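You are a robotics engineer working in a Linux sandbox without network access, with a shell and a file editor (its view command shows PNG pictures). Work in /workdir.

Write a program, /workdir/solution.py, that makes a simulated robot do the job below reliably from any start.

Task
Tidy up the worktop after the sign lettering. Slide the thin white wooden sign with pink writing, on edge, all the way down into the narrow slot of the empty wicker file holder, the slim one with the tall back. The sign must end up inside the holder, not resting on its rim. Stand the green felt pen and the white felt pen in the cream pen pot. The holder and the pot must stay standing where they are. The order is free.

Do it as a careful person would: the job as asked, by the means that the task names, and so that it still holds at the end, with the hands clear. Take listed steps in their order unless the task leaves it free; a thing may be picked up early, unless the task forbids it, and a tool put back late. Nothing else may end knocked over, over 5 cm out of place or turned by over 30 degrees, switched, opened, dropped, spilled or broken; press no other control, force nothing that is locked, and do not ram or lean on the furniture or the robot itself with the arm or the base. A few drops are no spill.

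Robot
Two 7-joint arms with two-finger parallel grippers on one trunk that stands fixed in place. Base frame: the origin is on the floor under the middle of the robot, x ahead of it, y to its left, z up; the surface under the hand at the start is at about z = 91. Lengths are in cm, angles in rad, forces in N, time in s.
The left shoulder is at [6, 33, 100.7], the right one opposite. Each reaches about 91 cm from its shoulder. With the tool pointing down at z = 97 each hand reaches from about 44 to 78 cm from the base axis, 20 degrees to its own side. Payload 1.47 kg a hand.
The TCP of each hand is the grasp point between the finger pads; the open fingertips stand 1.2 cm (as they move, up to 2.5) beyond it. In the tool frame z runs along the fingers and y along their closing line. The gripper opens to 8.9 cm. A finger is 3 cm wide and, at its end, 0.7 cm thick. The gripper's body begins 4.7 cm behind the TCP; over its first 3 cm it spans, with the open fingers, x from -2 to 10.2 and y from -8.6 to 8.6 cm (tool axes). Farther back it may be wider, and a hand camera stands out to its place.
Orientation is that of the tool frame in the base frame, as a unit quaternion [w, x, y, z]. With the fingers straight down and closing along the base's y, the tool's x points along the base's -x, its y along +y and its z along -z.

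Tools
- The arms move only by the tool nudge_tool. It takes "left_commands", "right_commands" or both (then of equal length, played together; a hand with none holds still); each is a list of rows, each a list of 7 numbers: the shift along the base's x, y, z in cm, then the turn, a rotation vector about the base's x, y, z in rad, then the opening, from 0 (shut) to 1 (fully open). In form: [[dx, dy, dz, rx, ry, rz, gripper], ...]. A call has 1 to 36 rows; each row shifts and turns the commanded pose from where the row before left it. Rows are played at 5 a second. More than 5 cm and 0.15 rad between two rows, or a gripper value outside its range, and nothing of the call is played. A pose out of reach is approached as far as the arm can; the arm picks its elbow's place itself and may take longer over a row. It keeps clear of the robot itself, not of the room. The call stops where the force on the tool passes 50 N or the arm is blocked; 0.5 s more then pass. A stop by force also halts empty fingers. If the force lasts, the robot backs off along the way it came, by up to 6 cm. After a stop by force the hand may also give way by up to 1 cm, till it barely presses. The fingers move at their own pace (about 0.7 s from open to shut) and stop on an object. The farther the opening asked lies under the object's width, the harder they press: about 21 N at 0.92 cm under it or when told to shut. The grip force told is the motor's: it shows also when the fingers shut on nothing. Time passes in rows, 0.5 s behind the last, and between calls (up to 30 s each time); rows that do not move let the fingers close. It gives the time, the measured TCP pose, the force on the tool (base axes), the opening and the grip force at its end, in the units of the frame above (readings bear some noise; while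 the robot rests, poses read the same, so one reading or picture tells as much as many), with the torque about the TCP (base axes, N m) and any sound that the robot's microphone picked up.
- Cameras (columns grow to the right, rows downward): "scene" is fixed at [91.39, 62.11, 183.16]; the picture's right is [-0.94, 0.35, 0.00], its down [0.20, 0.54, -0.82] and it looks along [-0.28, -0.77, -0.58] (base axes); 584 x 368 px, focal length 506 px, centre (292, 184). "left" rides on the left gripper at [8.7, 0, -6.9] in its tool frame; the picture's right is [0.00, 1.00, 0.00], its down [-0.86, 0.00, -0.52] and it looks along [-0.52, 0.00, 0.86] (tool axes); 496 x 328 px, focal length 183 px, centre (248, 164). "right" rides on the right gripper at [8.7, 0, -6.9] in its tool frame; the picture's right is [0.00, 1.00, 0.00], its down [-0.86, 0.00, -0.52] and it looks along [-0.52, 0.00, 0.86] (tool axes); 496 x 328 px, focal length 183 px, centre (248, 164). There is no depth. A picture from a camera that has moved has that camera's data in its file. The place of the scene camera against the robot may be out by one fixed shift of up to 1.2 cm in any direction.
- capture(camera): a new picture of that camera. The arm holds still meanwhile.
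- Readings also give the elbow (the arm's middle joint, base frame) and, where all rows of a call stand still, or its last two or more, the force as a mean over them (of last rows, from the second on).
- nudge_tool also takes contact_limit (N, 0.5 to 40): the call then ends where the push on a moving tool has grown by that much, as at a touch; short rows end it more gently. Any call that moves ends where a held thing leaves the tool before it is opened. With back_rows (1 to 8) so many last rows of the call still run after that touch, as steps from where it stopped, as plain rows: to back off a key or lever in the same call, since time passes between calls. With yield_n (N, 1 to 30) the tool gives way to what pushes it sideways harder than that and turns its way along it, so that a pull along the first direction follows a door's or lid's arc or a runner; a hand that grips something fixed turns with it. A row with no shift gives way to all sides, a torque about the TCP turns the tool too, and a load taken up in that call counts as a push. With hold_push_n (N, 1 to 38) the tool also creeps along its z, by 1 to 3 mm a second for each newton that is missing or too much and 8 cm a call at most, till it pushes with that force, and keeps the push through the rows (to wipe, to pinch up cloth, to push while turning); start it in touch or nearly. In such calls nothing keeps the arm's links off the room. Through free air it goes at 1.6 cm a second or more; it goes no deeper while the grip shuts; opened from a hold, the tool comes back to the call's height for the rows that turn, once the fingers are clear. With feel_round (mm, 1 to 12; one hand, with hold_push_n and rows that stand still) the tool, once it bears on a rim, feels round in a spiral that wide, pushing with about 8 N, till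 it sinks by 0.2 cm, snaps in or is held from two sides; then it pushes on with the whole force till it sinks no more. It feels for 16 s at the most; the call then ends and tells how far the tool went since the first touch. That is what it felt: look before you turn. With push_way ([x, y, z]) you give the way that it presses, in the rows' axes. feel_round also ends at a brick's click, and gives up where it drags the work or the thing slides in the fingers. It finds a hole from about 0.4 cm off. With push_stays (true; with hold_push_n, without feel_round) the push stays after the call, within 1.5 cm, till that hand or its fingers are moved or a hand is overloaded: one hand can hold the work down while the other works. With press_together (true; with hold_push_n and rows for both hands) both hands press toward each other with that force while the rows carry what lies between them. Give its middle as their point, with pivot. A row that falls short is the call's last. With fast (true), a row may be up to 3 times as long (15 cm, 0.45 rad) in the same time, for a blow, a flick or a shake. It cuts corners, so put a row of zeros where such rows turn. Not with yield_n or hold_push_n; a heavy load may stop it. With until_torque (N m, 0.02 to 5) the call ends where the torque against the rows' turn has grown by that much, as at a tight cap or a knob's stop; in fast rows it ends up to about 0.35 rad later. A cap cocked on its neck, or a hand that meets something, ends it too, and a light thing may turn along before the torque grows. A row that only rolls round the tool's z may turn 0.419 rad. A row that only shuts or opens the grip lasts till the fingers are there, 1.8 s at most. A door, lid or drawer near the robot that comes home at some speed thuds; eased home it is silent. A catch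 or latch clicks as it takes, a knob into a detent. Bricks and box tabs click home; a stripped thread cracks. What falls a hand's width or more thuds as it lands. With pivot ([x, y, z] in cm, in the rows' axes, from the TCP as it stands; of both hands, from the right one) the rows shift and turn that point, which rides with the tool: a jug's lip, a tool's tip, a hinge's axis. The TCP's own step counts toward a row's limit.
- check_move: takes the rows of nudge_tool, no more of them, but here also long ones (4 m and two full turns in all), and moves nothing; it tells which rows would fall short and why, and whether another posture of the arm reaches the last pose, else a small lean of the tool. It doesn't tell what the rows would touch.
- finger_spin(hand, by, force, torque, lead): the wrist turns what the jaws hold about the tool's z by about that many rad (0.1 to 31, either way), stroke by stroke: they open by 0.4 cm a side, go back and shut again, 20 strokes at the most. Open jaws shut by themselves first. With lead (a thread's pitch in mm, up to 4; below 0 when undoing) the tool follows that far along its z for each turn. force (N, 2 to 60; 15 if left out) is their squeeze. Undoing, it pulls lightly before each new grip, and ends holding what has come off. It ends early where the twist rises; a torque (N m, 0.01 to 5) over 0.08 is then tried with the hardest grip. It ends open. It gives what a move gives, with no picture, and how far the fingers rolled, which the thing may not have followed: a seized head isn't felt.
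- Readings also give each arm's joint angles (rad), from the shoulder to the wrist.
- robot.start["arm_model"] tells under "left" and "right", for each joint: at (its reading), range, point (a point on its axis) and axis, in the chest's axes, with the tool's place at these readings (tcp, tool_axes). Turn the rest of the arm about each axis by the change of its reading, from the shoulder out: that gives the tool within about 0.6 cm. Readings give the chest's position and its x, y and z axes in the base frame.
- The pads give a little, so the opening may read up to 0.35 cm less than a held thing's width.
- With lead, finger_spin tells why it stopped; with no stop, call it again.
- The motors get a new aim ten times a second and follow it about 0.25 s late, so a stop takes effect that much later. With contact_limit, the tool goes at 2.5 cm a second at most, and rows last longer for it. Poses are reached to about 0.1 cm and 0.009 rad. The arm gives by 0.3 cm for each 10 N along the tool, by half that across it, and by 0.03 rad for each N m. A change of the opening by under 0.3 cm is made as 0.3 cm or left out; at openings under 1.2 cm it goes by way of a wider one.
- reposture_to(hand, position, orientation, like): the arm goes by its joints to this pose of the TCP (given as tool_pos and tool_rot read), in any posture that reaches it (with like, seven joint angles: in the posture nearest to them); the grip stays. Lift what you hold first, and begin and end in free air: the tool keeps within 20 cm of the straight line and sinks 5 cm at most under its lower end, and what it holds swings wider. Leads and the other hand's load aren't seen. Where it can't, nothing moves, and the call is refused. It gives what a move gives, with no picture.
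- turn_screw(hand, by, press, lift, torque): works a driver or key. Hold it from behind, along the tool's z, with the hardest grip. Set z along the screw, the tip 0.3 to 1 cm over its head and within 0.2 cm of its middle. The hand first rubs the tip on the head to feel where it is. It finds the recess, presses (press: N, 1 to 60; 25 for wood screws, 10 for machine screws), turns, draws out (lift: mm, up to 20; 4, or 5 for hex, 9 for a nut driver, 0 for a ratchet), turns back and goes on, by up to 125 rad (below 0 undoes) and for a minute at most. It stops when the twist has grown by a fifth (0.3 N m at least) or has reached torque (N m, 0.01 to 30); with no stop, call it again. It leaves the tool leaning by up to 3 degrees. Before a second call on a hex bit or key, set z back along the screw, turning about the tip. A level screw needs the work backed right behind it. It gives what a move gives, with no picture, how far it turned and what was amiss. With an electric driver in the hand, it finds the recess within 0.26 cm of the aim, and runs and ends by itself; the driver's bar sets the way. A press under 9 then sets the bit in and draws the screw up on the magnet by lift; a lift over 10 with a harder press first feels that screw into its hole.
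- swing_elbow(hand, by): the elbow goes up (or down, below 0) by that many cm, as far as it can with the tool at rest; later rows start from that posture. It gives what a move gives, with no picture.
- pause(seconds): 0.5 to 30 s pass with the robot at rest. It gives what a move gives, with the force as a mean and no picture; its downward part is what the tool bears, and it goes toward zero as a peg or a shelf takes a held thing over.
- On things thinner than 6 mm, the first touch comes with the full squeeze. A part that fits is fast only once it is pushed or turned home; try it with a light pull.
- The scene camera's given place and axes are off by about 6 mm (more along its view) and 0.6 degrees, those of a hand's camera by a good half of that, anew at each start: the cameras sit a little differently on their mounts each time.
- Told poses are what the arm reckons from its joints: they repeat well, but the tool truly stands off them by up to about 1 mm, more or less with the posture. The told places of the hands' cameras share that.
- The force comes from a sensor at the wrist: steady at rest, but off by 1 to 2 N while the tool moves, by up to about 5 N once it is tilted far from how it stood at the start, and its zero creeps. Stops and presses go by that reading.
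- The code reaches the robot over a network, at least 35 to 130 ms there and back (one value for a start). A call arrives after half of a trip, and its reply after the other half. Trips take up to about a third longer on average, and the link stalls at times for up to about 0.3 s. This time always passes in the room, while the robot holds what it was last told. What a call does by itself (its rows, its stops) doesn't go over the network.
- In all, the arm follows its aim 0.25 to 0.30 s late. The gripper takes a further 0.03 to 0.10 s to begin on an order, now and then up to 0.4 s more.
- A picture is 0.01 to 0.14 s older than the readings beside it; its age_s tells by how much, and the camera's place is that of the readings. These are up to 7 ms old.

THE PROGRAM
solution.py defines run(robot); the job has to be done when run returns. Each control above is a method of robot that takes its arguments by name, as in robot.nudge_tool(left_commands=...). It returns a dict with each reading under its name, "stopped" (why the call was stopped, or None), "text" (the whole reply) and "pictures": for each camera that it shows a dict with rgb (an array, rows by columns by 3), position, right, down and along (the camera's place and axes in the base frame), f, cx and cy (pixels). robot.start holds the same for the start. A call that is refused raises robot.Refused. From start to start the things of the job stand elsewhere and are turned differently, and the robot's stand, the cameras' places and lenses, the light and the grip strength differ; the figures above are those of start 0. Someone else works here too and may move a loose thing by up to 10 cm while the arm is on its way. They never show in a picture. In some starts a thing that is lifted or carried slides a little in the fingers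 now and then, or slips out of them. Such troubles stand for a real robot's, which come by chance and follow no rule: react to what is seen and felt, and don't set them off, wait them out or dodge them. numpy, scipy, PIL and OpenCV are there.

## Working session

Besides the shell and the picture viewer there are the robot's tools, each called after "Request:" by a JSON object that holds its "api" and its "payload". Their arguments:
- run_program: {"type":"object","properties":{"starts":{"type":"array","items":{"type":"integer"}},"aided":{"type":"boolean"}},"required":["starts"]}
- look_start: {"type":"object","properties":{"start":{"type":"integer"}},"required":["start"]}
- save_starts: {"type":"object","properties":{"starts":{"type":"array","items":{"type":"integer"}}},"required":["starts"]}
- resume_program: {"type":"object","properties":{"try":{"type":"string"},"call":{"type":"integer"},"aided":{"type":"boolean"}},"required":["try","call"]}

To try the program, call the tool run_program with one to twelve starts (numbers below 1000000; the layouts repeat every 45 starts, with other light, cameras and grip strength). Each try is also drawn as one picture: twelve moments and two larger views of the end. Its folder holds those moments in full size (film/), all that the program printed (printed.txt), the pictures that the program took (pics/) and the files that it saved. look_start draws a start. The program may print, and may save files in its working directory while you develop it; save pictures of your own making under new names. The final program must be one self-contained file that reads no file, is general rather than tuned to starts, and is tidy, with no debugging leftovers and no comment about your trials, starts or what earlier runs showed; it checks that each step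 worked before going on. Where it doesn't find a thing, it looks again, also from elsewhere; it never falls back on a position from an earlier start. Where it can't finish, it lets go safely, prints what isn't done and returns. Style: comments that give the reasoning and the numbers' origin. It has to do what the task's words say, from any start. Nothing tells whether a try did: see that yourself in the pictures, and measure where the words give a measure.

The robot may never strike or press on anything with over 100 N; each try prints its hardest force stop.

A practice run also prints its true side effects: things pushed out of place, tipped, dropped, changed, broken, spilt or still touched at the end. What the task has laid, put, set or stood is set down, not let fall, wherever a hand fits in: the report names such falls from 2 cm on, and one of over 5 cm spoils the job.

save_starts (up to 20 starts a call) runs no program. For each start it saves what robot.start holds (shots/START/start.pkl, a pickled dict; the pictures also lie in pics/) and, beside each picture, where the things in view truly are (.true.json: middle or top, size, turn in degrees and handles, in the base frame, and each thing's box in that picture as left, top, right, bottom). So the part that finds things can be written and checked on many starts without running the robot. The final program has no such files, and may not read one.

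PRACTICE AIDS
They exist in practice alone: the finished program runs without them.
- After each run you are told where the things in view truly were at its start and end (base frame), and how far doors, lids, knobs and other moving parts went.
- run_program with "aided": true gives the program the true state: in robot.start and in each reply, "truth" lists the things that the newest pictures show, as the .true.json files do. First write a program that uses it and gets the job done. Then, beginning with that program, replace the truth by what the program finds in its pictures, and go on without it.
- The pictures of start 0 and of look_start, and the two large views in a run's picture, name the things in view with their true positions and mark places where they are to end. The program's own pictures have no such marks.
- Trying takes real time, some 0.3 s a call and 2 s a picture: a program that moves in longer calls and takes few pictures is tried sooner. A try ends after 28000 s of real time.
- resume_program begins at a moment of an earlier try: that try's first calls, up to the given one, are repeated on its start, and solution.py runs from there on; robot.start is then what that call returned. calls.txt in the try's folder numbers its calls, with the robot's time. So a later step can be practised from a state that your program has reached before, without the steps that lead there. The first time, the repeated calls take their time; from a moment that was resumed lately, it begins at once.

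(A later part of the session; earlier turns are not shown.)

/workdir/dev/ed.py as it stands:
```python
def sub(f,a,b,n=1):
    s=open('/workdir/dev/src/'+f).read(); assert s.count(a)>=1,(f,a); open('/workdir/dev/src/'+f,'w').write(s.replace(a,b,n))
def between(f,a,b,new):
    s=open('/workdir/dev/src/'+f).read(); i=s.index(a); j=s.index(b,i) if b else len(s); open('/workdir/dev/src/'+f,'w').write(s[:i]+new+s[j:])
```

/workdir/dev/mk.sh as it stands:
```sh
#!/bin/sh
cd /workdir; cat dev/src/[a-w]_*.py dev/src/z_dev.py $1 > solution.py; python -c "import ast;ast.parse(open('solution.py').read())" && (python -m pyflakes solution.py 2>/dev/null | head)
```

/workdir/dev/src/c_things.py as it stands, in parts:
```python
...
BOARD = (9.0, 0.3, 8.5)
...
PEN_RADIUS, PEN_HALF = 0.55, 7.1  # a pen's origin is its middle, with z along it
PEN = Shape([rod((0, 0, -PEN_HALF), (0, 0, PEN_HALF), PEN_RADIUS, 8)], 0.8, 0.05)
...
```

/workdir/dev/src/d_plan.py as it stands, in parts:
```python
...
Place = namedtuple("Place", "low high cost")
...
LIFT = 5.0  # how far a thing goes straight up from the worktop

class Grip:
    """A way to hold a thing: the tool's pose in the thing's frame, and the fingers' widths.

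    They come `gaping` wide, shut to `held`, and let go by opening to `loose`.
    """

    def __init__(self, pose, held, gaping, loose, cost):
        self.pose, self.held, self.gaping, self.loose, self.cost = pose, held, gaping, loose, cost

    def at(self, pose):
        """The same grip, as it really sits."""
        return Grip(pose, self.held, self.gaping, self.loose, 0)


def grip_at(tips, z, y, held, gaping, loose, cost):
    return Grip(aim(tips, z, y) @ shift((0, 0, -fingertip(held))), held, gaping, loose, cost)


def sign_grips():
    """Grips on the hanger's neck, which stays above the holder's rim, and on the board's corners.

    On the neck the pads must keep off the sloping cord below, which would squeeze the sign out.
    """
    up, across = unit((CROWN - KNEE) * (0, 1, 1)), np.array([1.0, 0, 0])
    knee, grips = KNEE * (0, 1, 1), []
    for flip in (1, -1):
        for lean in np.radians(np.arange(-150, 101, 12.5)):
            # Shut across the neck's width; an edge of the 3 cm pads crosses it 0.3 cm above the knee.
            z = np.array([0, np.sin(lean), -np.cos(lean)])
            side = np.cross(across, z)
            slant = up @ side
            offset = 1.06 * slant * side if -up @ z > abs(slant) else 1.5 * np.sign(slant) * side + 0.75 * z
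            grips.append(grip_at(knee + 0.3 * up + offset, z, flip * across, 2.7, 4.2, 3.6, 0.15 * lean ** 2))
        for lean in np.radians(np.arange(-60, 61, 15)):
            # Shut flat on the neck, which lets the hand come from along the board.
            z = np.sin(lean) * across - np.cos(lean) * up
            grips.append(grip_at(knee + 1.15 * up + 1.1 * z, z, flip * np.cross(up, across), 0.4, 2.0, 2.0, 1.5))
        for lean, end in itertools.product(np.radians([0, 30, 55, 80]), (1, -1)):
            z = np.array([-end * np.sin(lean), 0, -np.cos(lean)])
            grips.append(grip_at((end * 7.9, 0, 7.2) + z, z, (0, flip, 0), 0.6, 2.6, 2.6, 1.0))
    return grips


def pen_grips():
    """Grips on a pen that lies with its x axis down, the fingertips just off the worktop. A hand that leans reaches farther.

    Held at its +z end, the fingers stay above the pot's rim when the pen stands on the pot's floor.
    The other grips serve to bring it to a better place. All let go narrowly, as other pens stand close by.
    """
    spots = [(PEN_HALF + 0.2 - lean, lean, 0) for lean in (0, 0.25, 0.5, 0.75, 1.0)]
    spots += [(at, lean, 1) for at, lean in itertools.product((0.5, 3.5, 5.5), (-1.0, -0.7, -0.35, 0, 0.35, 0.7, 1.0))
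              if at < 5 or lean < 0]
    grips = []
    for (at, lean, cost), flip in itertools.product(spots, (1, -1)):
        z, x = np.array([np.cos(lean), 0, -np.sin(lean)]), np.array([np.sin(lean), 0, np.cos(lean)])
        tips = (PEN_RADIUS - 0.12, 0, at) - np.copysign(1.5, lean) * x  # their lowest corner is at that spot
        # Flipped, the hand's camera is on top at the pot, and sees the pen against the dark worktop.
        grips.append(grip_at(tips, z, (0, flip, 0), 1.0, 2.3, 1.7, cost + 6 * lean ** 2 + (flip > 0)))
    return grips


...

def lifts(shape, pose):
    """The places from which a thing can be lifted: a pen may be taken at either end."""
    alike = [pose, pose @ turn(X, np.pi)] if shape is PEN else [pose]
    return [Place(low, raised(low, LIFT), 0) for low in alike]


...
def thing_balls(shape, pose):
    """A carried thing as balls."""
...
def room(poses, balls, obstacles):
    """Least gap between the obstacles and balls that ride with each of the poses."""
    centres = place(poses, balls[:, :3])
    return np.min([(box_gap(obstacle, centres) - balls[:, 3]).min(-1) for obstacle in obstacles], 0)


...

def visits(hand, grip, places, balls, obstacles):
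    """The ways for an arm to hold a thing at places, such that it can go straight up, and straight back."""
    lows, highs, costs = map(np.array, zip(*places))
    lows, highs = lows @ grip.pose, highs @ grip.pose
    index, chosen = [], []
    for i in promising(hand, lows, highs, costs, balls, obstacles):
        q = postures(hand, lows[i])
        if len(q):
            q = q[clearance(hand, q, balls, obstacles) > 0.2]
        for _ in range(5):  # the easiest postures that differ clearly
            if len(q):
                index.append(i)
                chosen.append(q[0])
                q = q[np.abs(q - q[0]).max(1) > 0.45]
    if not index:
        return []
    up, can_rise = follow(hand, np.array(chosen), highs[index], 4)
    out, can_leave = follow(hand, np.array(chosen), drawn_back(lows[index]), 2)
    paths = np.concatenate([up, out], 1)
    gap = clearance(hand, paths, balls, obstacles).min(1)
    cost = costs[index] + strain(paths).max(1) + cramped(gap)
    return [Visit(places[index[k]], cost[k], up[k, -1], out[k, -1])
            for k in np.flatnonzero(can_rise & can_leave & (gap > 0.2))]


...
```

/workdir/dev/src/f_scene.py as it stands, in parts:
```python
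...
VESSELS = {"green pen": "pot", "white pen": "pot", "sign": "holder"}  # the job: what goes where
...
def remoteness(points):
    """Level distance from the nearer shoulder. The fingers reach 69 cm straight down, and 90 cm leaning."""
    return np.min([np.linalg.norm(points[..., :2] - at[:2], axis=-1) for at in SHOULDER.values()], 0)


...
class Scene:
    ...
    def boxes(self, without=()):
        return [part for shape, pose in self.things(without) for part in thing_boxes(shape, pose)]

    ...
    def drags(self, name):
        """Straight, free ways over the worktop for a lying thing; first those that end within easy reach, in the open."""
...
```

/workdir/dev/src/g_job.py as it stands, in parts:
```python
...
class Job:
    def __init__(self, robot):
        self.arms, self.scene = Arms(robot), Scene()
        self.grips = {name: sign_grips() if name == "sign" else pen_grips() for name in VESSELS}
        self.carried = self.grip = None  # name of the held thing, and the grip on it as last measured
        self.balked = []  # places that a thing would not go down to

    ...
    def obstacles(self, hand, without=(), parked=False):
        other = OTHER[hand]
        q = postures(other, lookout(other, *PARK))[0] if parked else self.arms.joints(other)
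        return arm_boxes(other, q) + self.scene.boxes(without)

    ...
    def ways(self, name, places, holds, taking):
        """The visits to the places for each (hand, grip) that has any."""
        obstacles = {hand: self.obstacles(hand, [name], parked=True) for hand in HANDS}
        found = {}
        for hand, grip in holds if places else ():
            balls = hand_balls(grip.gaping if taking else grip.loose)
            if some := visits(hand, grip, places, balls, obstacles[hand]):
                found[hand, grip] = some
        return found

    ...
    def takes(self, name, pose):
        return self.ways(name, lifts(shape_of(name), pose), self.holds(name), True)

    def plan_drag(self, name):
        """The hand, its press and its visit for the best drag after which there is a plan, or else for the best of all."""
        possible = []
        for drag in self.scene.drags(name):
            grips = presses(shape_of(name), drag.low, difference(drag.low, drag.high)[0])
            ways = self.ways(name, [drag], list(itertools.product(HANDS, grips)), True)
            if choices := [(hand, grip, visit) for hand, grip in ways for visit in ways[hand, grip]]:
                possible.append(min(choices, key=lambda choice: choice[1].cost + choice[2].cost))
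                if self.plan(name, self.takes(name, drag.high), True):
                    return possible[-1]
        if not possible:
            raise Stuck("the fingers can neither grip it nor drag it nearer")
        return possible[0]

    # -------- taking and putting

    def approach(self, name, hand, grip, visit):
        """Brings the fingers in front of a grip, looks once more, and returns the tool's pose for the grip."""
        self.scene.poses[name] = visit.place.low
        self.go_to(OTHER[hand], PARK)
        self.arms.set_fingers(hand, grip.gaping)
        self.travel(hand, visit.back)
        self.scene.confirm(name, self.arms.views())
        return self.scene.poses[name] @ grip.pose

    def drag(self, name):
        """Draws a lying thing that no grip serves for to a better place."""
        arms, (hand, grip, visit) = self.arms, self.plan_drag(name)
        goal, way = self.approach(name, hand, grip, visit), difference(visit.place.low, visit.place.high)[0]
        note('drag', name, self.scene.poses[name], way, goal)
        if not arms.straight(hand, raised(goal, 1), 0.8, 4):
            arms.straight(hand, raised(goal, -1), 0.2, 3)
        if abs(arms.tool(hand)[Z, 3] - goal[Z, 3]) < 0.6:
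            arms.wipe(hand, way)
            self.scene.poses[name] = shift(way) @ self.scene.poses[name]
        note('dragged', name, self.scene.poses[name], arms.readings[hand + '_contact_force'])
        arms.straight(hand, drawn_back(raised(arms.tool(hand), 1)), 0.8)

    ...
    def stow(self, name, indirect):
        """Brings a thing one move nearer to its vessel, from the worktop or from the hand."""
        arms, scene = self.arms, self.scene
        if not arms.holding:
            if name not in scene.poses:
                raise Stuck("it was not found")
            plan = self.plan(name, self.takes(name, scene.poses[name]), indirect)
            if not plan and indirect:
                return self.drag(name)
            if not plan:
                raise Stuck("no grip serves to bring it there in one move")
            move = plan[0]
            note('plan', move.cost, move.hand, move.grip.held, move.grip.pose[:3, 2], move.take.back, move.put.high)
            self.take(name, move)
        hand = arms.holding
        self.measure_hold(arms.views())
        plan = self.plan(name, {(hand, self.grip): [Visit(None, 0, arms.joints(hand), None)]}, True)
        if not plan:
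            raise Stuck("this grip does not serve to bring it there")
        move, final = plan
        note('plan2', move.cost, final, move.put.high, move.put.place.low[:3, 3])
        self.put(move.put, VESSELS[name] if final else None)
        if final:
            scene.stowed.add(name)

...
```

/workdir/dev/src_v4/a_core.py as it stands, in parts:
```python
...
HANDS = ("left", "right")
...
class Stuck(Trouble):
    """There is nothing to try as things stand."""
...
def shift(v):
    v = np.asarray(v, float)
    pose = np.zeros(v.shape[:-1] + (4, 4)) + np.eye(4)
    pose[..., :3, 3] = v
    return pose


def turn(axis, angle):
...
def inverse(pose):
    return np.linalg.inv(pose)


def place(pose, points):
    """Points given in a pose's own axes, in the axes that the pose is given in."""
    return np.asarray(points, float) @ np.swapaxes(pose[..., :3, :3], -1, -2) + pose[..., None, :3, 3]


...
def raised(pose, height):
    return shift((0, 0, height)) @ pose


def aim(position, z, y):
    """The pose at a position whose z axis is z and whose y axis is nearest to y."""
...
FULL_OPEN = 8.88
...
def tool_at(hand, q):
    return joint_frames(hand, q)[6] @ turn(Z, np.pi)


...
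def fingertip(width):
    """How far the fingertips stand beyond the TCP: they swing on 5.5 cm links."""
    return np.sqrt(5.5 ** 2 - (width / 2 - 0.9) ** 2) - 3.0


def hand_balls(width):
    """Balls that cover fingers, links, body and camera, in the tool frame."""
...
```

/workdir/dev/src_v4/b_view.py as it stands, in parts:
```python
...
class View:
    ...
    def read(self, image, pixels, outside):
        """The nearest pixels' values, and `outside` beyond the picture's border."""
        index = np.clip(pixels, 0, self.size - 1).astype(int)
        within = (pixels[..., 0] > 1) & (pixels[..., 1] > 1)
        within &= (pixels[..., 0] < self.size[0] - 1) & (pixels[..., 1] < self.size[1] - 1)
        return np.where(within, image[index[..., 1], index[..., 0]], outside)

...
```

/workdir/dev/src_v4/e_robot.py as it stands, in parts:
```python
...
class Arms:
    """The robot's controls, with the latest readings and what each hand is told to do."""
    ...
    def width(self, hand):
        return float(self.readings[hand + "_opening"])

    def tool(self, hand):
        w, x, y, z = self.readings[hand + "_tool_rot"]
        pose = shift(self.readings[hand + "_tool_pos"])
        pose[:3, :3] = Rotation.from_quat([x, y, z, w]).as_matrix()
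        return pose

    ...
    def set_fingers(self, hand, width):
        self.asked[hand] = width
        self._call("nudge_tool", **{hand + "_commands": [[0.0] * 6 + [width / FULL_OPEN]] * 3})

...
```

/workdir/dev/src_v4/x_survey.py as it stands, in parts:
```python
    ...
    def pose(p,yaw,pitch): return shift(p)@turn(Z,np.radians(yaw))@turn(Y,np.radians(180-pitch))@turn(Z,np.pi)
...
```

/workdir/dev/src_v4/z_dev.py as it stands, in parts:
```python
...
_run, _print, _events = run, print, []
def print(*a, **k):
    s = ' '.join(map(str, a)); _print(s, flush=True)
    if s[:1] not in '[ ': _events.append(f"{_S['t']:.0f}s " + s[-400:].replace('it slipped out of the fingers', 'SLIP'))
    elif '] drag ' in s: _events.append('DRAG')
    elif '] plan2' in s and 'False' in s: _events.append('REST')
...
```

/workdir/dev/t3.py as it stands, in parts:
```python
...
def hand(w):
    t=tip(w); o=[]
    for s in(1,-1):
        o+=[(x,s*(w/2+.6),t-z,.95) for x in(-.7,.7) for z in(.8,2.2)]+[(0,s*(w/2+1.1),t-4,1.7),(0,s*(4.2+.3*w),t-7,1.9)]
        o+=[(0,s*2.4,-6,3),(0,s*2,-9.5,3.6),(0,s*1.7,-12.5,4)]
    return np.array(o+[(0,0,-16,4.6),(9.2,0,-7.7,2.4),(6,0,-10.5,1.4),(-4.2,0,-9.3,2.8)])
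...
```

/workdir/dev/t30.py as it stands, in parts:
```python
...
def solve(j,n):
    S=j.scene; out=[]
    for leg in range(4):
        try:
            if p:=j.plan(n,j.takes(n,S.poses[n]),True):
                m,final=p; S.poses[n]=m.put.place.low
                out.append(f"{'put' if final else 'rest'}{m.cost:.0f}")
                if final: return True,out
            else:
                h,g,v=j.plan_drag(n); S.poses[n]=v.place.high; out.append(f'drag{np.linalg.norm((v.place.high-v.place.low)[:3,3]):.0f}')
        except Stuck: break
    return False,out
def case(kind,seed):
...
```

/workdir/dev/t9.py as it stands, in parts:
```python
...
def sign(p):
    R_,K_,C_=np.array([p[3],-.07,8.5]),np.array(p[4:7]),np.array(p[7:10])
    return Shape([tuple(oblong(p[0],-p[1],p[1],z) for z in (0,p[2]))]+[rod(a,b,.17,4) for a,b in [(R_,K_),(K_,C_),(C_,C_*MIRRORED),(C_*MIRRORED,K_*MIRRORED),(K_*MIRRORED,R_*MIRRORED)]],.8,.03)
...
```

View /workdir/runs/031_start49/film.png

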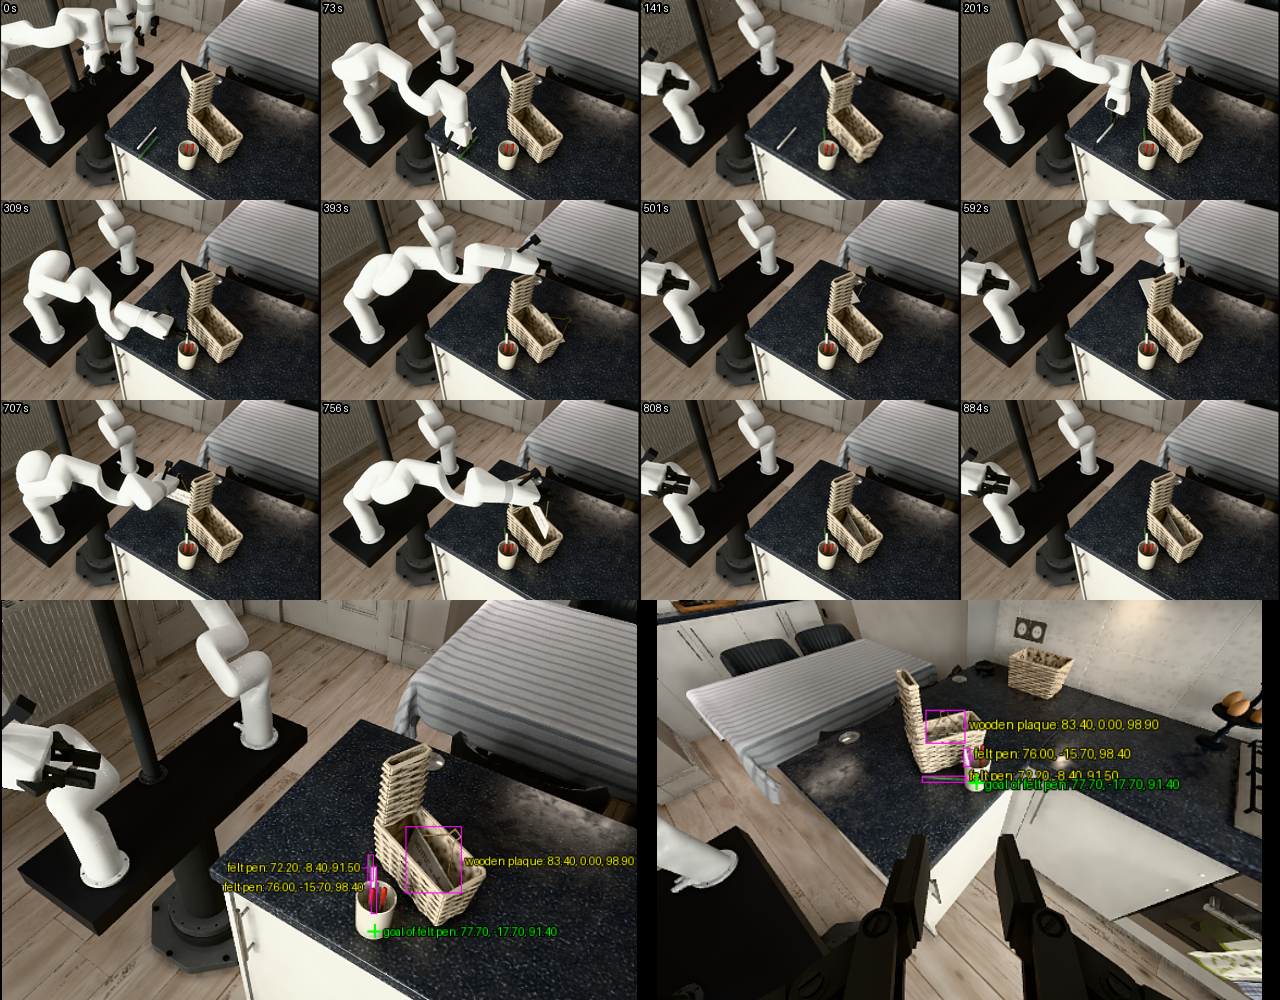

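```bash
cd /workdir; nproc; free -g | head -2; cp -r dev/src dev/src_v5; sed -n 1,40p dev/t13.py; cat dev/ed.py; (for a in 0 60 120 180; do OMP_NUM_THREADS=1 timeout 560 python dev/t30.py pen $a $((a+60)) > /tmp/p30_$a.txt 2>&1 & done; wait); cat /tmp/p30_*.txt | wc -l; grep -h BAD /tmp/p30_*.txt | sort -n; cat /tmp/p30_*.txt | grep -c drag
```

```text
2
               total        used        free      shared  buff/cache   available
Mem:               3           0           3           0           0           3
exec(open('/workdir/dev/lib.py').read()); exec(open('/workdir/dev/layouts.py').read())
class FR:
    start={'left_joint angles':PARK,'right_joint angles':PARK}
exec(open('/workdir/dev/src/g_job.py').read())
def job_of(s):
    w=layout(s); j=Job(FR()); j.scene.poses={'holder':w['holder'],'pot':shift(w['pot'][:3,3]),'sign':w['sign'],'green pen':w['green'],'white pen':w['white'],REDS[0]:w['red1'],REDS[1]:w['red-1']}
    g=floor_grid(4.).reshape(-1,3); e=w['green'][1,3]-5
    g=g[(g[:,1]>e+3.5)&(g[:,1]<e+62)&(g[:,0]>w['green'][0,3]-8)]
    j.scene.bare=g[np.min([box_gap(b,g) for b in j.scene.boxes()],0)>5][:,:2]
    return j
def one(s):
    j=job_of(s); S=j.scene; out=[]; P=layout(s)['pot']
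    for n in('white pen','green pen'):
      for leg in range(2):
        t=time.time()
        p=j.plan(n,j.takes(n,S.poses[n]),True)
        if not p: out.append(f'{n[:5]} NONE'); break
        m,final=p; S.poses[n]=m.put.place.low
        f,tp=place(inverse(P)@S.poses[n],[(0,0,-7.1),(0,0,7.1)]); b=np.arctan2(tp[1],tp[0]); r=f[0]*np.cos(b)+f[1]*np.sin(b)
        ax=place(S.poses[n],[(0,0,z) for z in np.linspace(-7.1,7.1,15)])
        gaps=[PEN.gap(place(inverse(S.poses[o]),ax)).min()-.55 for o in S.contents('pot')]
        out.append(f"{n[0]} {m.cost:4.1f} {m.hand[0]} {'U' if m.grip.pose[2,0]<0 else ' '} r{r:4.1f} b{np.degrees(b)%360:3.0f} g{min(gaps[:2]):.1f}{'/%.1f'%gaps[2] if len(gaps)>2 else ''}{'' if final else ' REST'} {time.time()-t:.0f}s")
        if final: S.stowed.add(n); break
    return f"{s:2d} "+' | '.join(out)
if __name__=='__main__':
    import multiprocessing as mp
    with mp.Pool(2) as pool:
        for r in pool.imap(one,list(map(int,sys.argv[1:]))): print(r,flush=True)
def sub(f,a,b,n=1):
    s=open('/workdir/dev/src/'+f).read(); assert s.count(a)>=1,(f,a); open('/workdir/dev/src/'+f,'w').write(s.replace(a,b,n))
def between(f,a,b,new):
    s=open('/workdir/dev/src/'+f).read(); i=s.index(a); j=s.index(b,i) if b else len(s); open('/workdir/dev/src/'+f,'w').write(s[:i]+new+s[j:])
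240
6 BAD k0 d87 gap-0.3  0s
27 BAD k0 d80 gap-0.4  0s
39 BAD k0 d71 gap-0.1  0s
57 BAD k0 d79 gap0.7  0s
60 BAD k0 d81 gap4.3  0s
64 BAD k0 d80 gap4.9  0s
76 BAD k0 d93 gap7.0  0s
82 BAD k0 d95 gap6.9  0s
84 BAD k0 d79 gap5.1  0s
96 BAD k0 d85 gap3.4  0s
102 BAD k0 d71 gap2.4  0s
117 BAD k0 d80 gap3.5  0s
141 BAD k0 d90 gap4.4  0s
153 BAD k0 d66 gap0.4  0s
166 BAD k0 d85 gap0.6  0s
170 BAD k0 d92 gap3.1  0s
183 BAD k0 d80 gap2.4  0s
216 BAD k0 d86 gap6.7  0s
226 BAD k0 d81 gap6.8  0s
231 BAD k0 d94 gap3.1  0s
236 BAD k0 d80 gap7.8  0s
6
```

```bash
cd /workdir; cat > dev/t52.py <<'E'
exec(open('/workdir/dev/t30.py').read().split("\nif __name__")[0])
import itertools
def skews(j,n):
    S=j.scene; P=S.poses[n]; ob=S.boxes([n]); B=thing_balls(PEN,np.eye(4)); B[:,3]=.55; out=[]
    for at,lean,skew,flip,low in itertools.product((0.5,3,5.5),(-1.15,-1.0,-.7,-.35,0,.35,.7,1.0),(-60,-45,-25,25,45,60),(1,-1),(P,P@turn(X,np.pi))):
        if at>2 and lean>0.5: continue
        s=np.radians(skew)
        z, x = np.array([np.cos(lean), 0, -np.sin(lean)]), np.array([np.sin(lean), 0, np.cos(lean)])
        tips = (PEN_RADIUS - 0.12, 0, at) - np.copysign(1.5, lean) * x
        w=(2.1+(3 if lean==0 else 2)*abs(np.sin(s)))/np.cos(s)
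        if w>8.5: continue
        g=grip_at(tips,z,(0,flip,0),1.0,w,1.7,0)
        c=at-1.5*(lean==0)
        sw=low@shift((0,0,c))@turn(X,np.linspace(0,s,6))@shift((0,0,-c))
        gaps=room(sw,B,ob)
        if gaps.min()<min(gaps[0],0)-.3: continue
        for h in HANDS:
            v=visits(h,g,[Place(sw[-1],raised(sw[-1],LIFT),0)],hand_balls(w),j.obstacles(h,[n],True))
            if v: out.append((round(min(q.cost for q in v),1),h[0],at,lean,skew))
    return sorted(out)
for seed in map(int,sys.argv[1:]):
    j,n,k,c,gap=case('pen',seed); o=skews(j,n)
    print(seed,f'd{remoteness(c):.0f} gap{gap:.1f}',len(o),'minskew',min([abs(q[4]) for q in o],default=None),[q[:1]+q[2:] for q in o[:5:2]], 'mid',min([q for q in o if q[2]==.5],default=None),flush=True)
E
L=$(grep -h -E "BAD|drag" /tmp/p30_*.txt | sort -n | cut -d' ' -f1); grep -h drag /tmp/p30_*.txt; OMP_NUM_THREADS=1 python dev/t52.py $L
```

```text
140 OK  k0 d84 gap6.6 drag6 put12 1s
227 OK  k0 d68 gap1.1 drag6 put3 30s
232 OK  k0 d79 gap1.1 drag26 put4 7s
237 OK  k0 d72 gap2.7 drag18 put3 6s
62 OK  k0 d68 gap4.1 drag18 put2 13s
67 OK  k0 d72 gap4.3 drag6 put4 8s
6 d87 gap-0.3 0 minskew None [] mid None
27 d80 gap-0.4 0 minskew None [] mid None
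39 d71 gap-0.1 0 minskew None [] mid None
57 d79 gap0.7 4 minskew 45 [(np.float64(0.9), 3, -0.7, -45), (np.float64(5.9), 3, -0.7, 45)] mid None
60 d81 gap4.3 6 minskew 45 [(np.float64(1.5), 0.5, 0.7, 45), (np.float64(2.7), 0.5, 0.7, 45), (np.float64(3.7), 5.5, 0.35, 45)] mid (np.float64(1.5), 'l', 0.5, 0.7, 45)
62 d68 gap4.1 45 minskew 25 [(np.float64(0.1), 5.5, -0.7, -60), (np.float64(0.2), 0.5, -0.7, 45), (np.float64(0.3), 0.5, -1.0, 45)] mid (np.float64(0.2), 'r', 0.5, -0.7, 45)
64 d80 gap4.9 44 minskew 25 [(np.float64(0.1), 0.5, -0.7, -60), (np.float64(0.1), 3, -0.7, -60), (np.float64(0.2), 0.5, -0.7, -45)] mid (np.float64(0.1), 'r', 0.5, -0.7, -60)
67 d72 gap4.3 107 minskew 25 [(np.float64(0.1), 5.5, -0.7, -60), (np.float64(0.2), 0.5, -0.7, -60), (np.float64(0.2), 0.5, -0.7, 45)] mid (np.float64(0.2), 'r', 0.5, -0.7, -60)
76 d93 gap7.0 0 minskew None [] mid None
82 d95 gap6.9 0 minskew None [] mid None
84 d79 gap5.1 38 minskew 45 [(np.float64(0.1), 0.5, -0.7, 60), (np.float64(0.1), 3, -0.7, -60), (np.float64(0.1), 5.5, -0.7, -60)] mid (np.float64(0.1), 'r', 0.5, -0.7, 60)
96 d85 gap3.4 5 minskew 25 [(np.float64(0.2), 0.5, 1.0, -45), (np.float64(1.9), 0.5, 1.0, -60), (np.float64(3.4), 3, -1.0, -25)] mid (np.float64(0.2), 'r', 0.5, 1.0, -45)
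102 d71 gap2.4 33 minskew 25 [(np.float64(0.1), 5.5, -0.7, 60), (np.float64(0.5), 3, -1.0, 45), (np.float64(0.6), 5.5, -1.0, 45)] mid (np.float64(1.1), 'r', 0.5, -1.0, 45)
117 d80 gap3.5 39 minskew 25 [(np.float64(0.0), 0.5, -0.7, -60), (np.float64(0.1), 0.5, -0.7, -45), (np.float64(0.1), 5.5, -0.7, -60)] mid (np.float64(0.0), 'r', 0.5, -0.7, -60)
140 d84 gap6.6 18 minskew 25 [(np.float64(0.2), 0.5, 0.7, 60), (np.float64(0.3), 0.5, 1.0, 45), (np.float64(0.4), 0.5, -0.7, 60)] mid (np.float64(0.2), 'r', 0.5, 0.7, 60)
141 d90 gap4.4 0 minskew None [] mid None
153 d66 gap0.4 0 minskew None [] mid None
166 d85 gap0.6 2 minskew 45 [(np.float64(4.1), 5.5, -1.0, 45)] mid None
170 d92 gap3.1 0 minskew None [] mid None
183 d80 gap2.4 6 minskew 25 [(np.float64(1.7), 5.5, -1.0, 25), (np.float64(3.4), 0.5, -1.0, 45), (np.float64(4.8), 0.5, 0.7, 45)] mid (np.float64(3.4), 'r', 0.5, -1.0, 45)
216 d86 gap6.7 0 minskew None [] mid None
226 d81 gap6.8 35 minskew 25 [(np.float64(0.0), 0.5, -0.7, -60), (np.float64(0.0), 3, -0.7, -60), (np.float64(0.1), 0.5, 0.7, -45)] mid (np.float64(0.0), 'r', 0.5, -0.7, -60)
227 d68 gap1.1 23 minskew 25 [(np.float64(0.1), 5.5, -1.0, -60), (np.float64(0.6), 3, -1.0, -60), (np.float64(0.7), 5.5, -1.0, -60)] mid None
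231 d94 gap3.1 0 minskew None [] mid None
232 d79 gap1.1 60 minskew 25 [(np.float64(0.1), 0.5, -0.7, 45), (np.float64(0.1), 0.5, 0.7, 45), (np.float64(0.1), 3, -0.7, 45)] mid (np.float64(0.1), 'r', 0.5, -0.7, 45)
236 d80 gap7.8 2 minskew 25 [(np.float64(6.4), 3, -0.7, 25)] mid None
237 d72 gap2.7 47 minskew 25 [(np.float64(0.1), 0.5, -0.7, 60), (np.float64(0.1), 5.5, -0.7, 45), (np.float64(0.2), 5.5, -0.7, 25)] mid (np.float64(0.1), 'r', 0.5, -0.7, 60)
```

```bash
cd /workdir; cat > /tmp/e1.py <<'E'
exec(open('/workdir/dev/ed.py').read())
between('d_plan.py','class Grip:','def sign_grips','''class Grip:
    """A way to hold a thing: the tool's pose in the thing's frame, and the fingers' widths.

    They come `gaping` wide, shut to `held`, and let go by opening to `loose`.
    `turning` are the poses, in its own frame, through which the shutting fingers push the thing.
    """

    def __init__(self, pose, held, gaping, loose, cost, turning=np.eye(4)[None]):
        self.pose, self.held, self.gaping, self.loose, self.cost = pose, held, gaping, loose, cost
        self.turning, self.coming = turning, turning[-1] @ pose

    def at(self, pose):
        """The same grip, as it really sits."""
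        return Grip(pose, self.held, self.gaping, self.loose, 0)


def grip_at(tips, z, y, held, *more):
    return Grip(aim(tips, z, y) @ shift((0, 0, -fingertip(held))), held, *more)


''')
between('d_plan.py','def pen_grips','def lifts','''def pen_grips(spots, skews=(0,)):
    """Grips on a pen that lies with its x axis down, the fingertips just off the worktop.

    A spot is how far along the pen the pads' lowest corners go, how far the hand leans along it (which
    reaches farther), and a cost. Fingers that come askew turn the pen into line as they shut.
    All let go narrowly, as other pens may stand close by.
    """
    grips = []
    for (at, lean, cost), skew, flip in itertools.product(spots, skews, (1, -1)):
        z, x = np.array([np.cos(lean), 0, -np.sin(lean)]), np.array([np.sin(lean), 0, np.cos(lean)])
        tips = (PEN_RADIUS - 0.12, 0, at) - np.copysign(1.5, lean) * x
        gaping = (2.3 + 2 * abs(np.sin(skew))) / np.cos(skew)  # some 2 cm of a leaning pad are as low as the pen
        turning = shift((0, 0, at)) @ turn(X, np.linspace(0, skew, 6)) @ shift((0, 0, -at))
        # Flipped, the hand's camera is on top at the pot, and sees the pen against the dark worktop.
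        cost += 6 * lean ** 2 + 3 * abs(skew) + (flip > 0)
        grips.append(grip_at(tips, z, (0, flip, 0), 1.0, gaping, 1.7, cost, turning))
    return grips


# Held at its +z end, the fingers stay above the pot's rim when the pen stands on the pot's floor.
END_SPOTS = [(PEN_HALF + 0.2 - lean, lean, 0) for lean in (0, 0.25, 0.5, 0.75, 1.0)]
# These only serve to bring it to a better place.
CARRY_SPOTS = [(at, lean, 1) for at in (0.5, 3.5, 5.5) for lean in (-1.0, -0.7, -0.35, 0, 0.35, 0.7, 1.0) if at < 5 or lean < 0]


def presses(sign):
    """How shut fingertips can press on the sign's board to drag it, if that lies flat."""
    spots = place(sign, [(x, np.sign(sign[Z, Y]) * BOARD[Y], z) for x in (-6.5, 0, 6.5) for z in (2, 6.5)])
    bearings, leans = np.radians(np.arange(-120, 121, 30)), (0.35, 0.7, 1.0) if abs(sign[Z, Y]) > 0.95 else ()
    # The spot is where the fingertips' lowest corners go.
    return [Grip(inverse(sign) @ shift(spot) @ turn(Z, bearing) @ turn(Y, np.pi - lean)
                 @ shift((-1.5, 0, -fingertip(0))) @ turn(Z, roll), 0, 0, 0, lean)
            for spot, bearing, lean, roll in itertools.product(spots, bearings, leans, (0, np.pi))]


''')
sub('d_plan.py','def visits(hand, grip, places,','def visits(hand, hold, places,')
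sub('d_plan.py','''The ways for an arm to hold a thing at places, such that it can go straight up, and straight back."""''','''The ways to have the tool at `hold` on a thing at places, such that it can go straight up, and straight back."""''')
sub('d_plan.py','lows, highs = lows @ grip.pose, highs @ grip.pose','lows, highs = lows @ hold, highs @ hold')
sub('g_job.py','''else pen_grips() for name in VESSELS}
''','''else pen_grips(END_SPOTS + CARRY_SPOTS) for name in VESSELS}
        # For a pen that lies across the reach of a leaning hand.
        self.skew_grips = pen_grips([spot for spot in CARRY_SPOTS if abs(spot[1]) > 0.5], (-1, -0.75, -0.4, 0.4, 0.75, 1))
''')
sub('g_job.py','''            balls = hand_balls(grip.gaping if taking else grip.loose)
            if some := visits(hand, grip, places, balls, obstacles[hand]):''','''            hold, width = (grip.coming, grip.gaping) if taking else (grip.pose, grip.loose)
            if some := visits(hand, hold, places, hand_balls(width), obstacles[hand]):''')
between('g_job.py','    def plan_drag','    # -------- taking','''    def skew_takes(self, name):
        """The ways to take a pen with fingers that come askew, where it has room to turn."""
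        boxes, balls, found = self.scene.boxes([name]), thing_balls(PEN, np.eye(4)), {}
        for grip in self.skew_grips:
            free = [lift for lift in lifts(PEN, self.scene.poses[name])
                    if room(lift.low @ grip.turning, balls, boxes).min() > min(room(lift.low, balls, boxes), -0.45) - 0.3]
            found.update(self.ways(name, free, [(hand, grip) for hand in HANDS], True))
        return found

    def plan_drag(self):
        """The hand, its press and its visit for the best drag of the sign after which there is a plan, or else the best of all."""
        possible, holds = [], list(itertools.product(HANDS, presses(self.scene.poses["sign"])))
        for drag in self.scene.drags("sign"):
            ways = self.ways("sign", [drag], holds, True)
            if choices := [(hand, grip, visit) for hand, grip in ways for visit in ways[hand, grip]]:
                possible.append(min(choices, key=lambda choice: choice[1].cost + choice[2].cost))
                if self.plan("sign", self.takes("sign", drag.high), True):
                    return possible[-1]
        if not possible:
            raise Stuck("the fingers can neither grip it nor drag it nearer")
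        return possible[0]

''')
sub('g_job.py','return self.scene.poses[name] @ grip.pose','return self.scene.poses[name] @ grip.coming')
sub('g_job.py','''    def drag(self, name):
        """Draws a lying thing that no grip serves for to a better place."""
        arms, (hand, grip, visit) = self.arms, self.plan_drag(name)''','''    def drag_sign(self):
        """Draws the fallen sign, which no grip serves for, to a better place."""
        arms, name, (hand, grip, visit) = self.arms, "sign", self.plan_drag()''')
sub('g_job.py','''            if not plan and indirect:
                return self.drag(name)
            if not plan:
                raise Stuck("no grip serves to bring it there in one move")''','''            if not plan and indirect:
                if name == "sign":
                    return self.drag_sign()
                plan = self.plan(name, self.skew_takes(name), True)
            if not plan:
                raise Stuck("no grip serves to bring it there")''')
s=open('/workdir/dev/t30.py').read()
s=s.replace("if p:=j.plan(n,j.takes(n,S.poses[n]),True):","if p:=j.plan(n,j.takes(n,S.poses[n]),True) or (n!='sign' and (out.append('skew') or j.plan(n,j.skew_takes(n),True))):")
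s=s.replace("            else:\n                h,g,v=j.plan_drag(n)","            elif n!='sign': break\n            else:\n                h,g,v=j.plan_drag()")
open('/workdir/dev/t30.py','w').write(s)
E
python /tmp/e1.py; sh dev/mk.sh; L=$(grep -h -E "BAD|drag" /tmp/p30_*.txt | sort -n | cut -d' ' -f1); OMP_NUM_THREADS=1 python dev/t30.py pen - $L
```

```text
6 BAD k0 d87 gap-0.3 skew 0s
27 BAD k0 d80 gap-0.4 skew 0s
39 BAD k0 d71 gap-0.1 skew 0s
57 OK  k0 d79 gap0.7 skew rest10 put3 6s
60 OK  k0 d81 gap4.3 skew rest12 put5 6s
62 OK  k0 d68 gap4.1 skew rest7 put2 8s
64 OK  k0 d80 gap4.9 skew rest8 put3 9s
67 OK  k0 d72 gap4.3 skew rest7 put3 11s
76 BAD k0 d93 gap7.0 skew 0s
82 BAD k0 d95 gap6.9 skew 0s
84 OK  k0 d79 gap5.1 skew rest10 put10 8s
96 OK  k0 d85 gap3.4 skew rest9 put3 8s
102 OK  k0 d71 gap2.4 skew rest9 put3 7s
117 OK  k0 d80 gap3.5 skew rest8 put3 14s
140 OK  k0 d84 gap6.6 skew rest9 put3 13s
141 BAD k0 d90 gap4.4 skew 0s
153 BAD k0 d66 gap0.4 skew 0s
166 OK  k0 d85 gap0.6 skew rest17 put10 6s
170 BAD k0 d92 gap3.1 skew 0s
183 OK  k0 d80 gap2.4 skew rest12 put2 12s
216 OK  k0 d86 gap6.7 skew rest12 put3 20s
226 OK  k0 d81 gap6.8 skew rest8 put2 15s
227 OK  k0 d68 gap1.1 skew rest10 put3 18s
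231 BAD k0 d94 gap3.1 skew 0s
232 OK  k0 d79 gap1.1 skew rest7 put4 10s
236 OK  k0 d80 gap7.8 skew rest10 put3 14s
237 OK  k0 d72 gap2.7 skew rest6 put5 8s
```

```bash
cd /workdir; cat > dev/x11.py <<'E'

# test: the first take of each pen is with a skew grip
_stow, _plan, _skip = Job.stow, Job.plan, []
def _s(self, name, indirect):
    if name != 'sign' and name not in self.scene.handled and not self.arms.holding:
        rng = np.random.default_rng(int(abs(self.arms.robot.start['pictures']['scene']['rgb'].astype(int).sum())) + len(name))
        for g in self.skew_grips: g.cost = rng.uniform(0, 3) + 3 * (g.gaping < 4)
        _skip.append(1); indirect = True
    return _stow(self, name, indirect)
def _p(self, name, takes, indirect):
    if _skip: _skip.pop(); return None
    p = _plan(self, name, takes, indirect)
    if p and len(p[0].grip.turning) > 1 and not self.arms.holding:
        g = p[0].grip; _events.append(f'SKEW{np.degrees(np.arctan2(g.turning[-1][2,1], g.turning[-1][1,1])):.0f} lean{np.arcsin(-g.pose[2,2]):.1f} at{g.pose[2,3]:.1f}')
    return p
Job.stow, Job.plan = _s, _p
# and the sign is dropped shortly before it is over the slot
_rng = None; _dropped = set(); _along = Arms.along; _job = []
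_init = Job.__init__
def _i(self, robot):
    global _rng
    _init(self, robot); _job.append(self); _rng = np.random.default_rng(int(abs(robot.start['pictures']['scene']['rgb'].astype(int).sum())))
Job.__init__ = _i
def _drop(self, hand):
    _dropped.add(_job[0].carried); _events.append(f'INJ({self.tool(hand)[:3, 3].round()})')
    self.robot.nudge_tool(**{hand + '_commands': [[0.0] * 6 + [(self.width(hand) + 1.0) / FULL_OPEN]] * 3})
    self.set_fingers(hand, 0)
def _al(self, hand, way):
    n = _job[0].carried
    if hand != self.holding or n in _dropped or n != 'sign': return _along(self, hand, way)
    q = np.concatenate([np.linspace(a, b, 20) for a, b in zip(way, way[1:])]); p = tool_at(hand, q)[:, :2, 3]
    k = np.flatnonzero(np.linalg.norm(p - p[-1], axis=1) > _rng.uniform(3, 8))[-1]
    _along(self, hand, list(way[:k // 20 + 1]) + [q[k]]); _drop(self, hand); _along(self, hand, [q[k]] + list(way[k // 20 + 1:]))
Arms.along = _al
E
sh dev/mk.sh dev/x11.py
```

```text
(no output)
```

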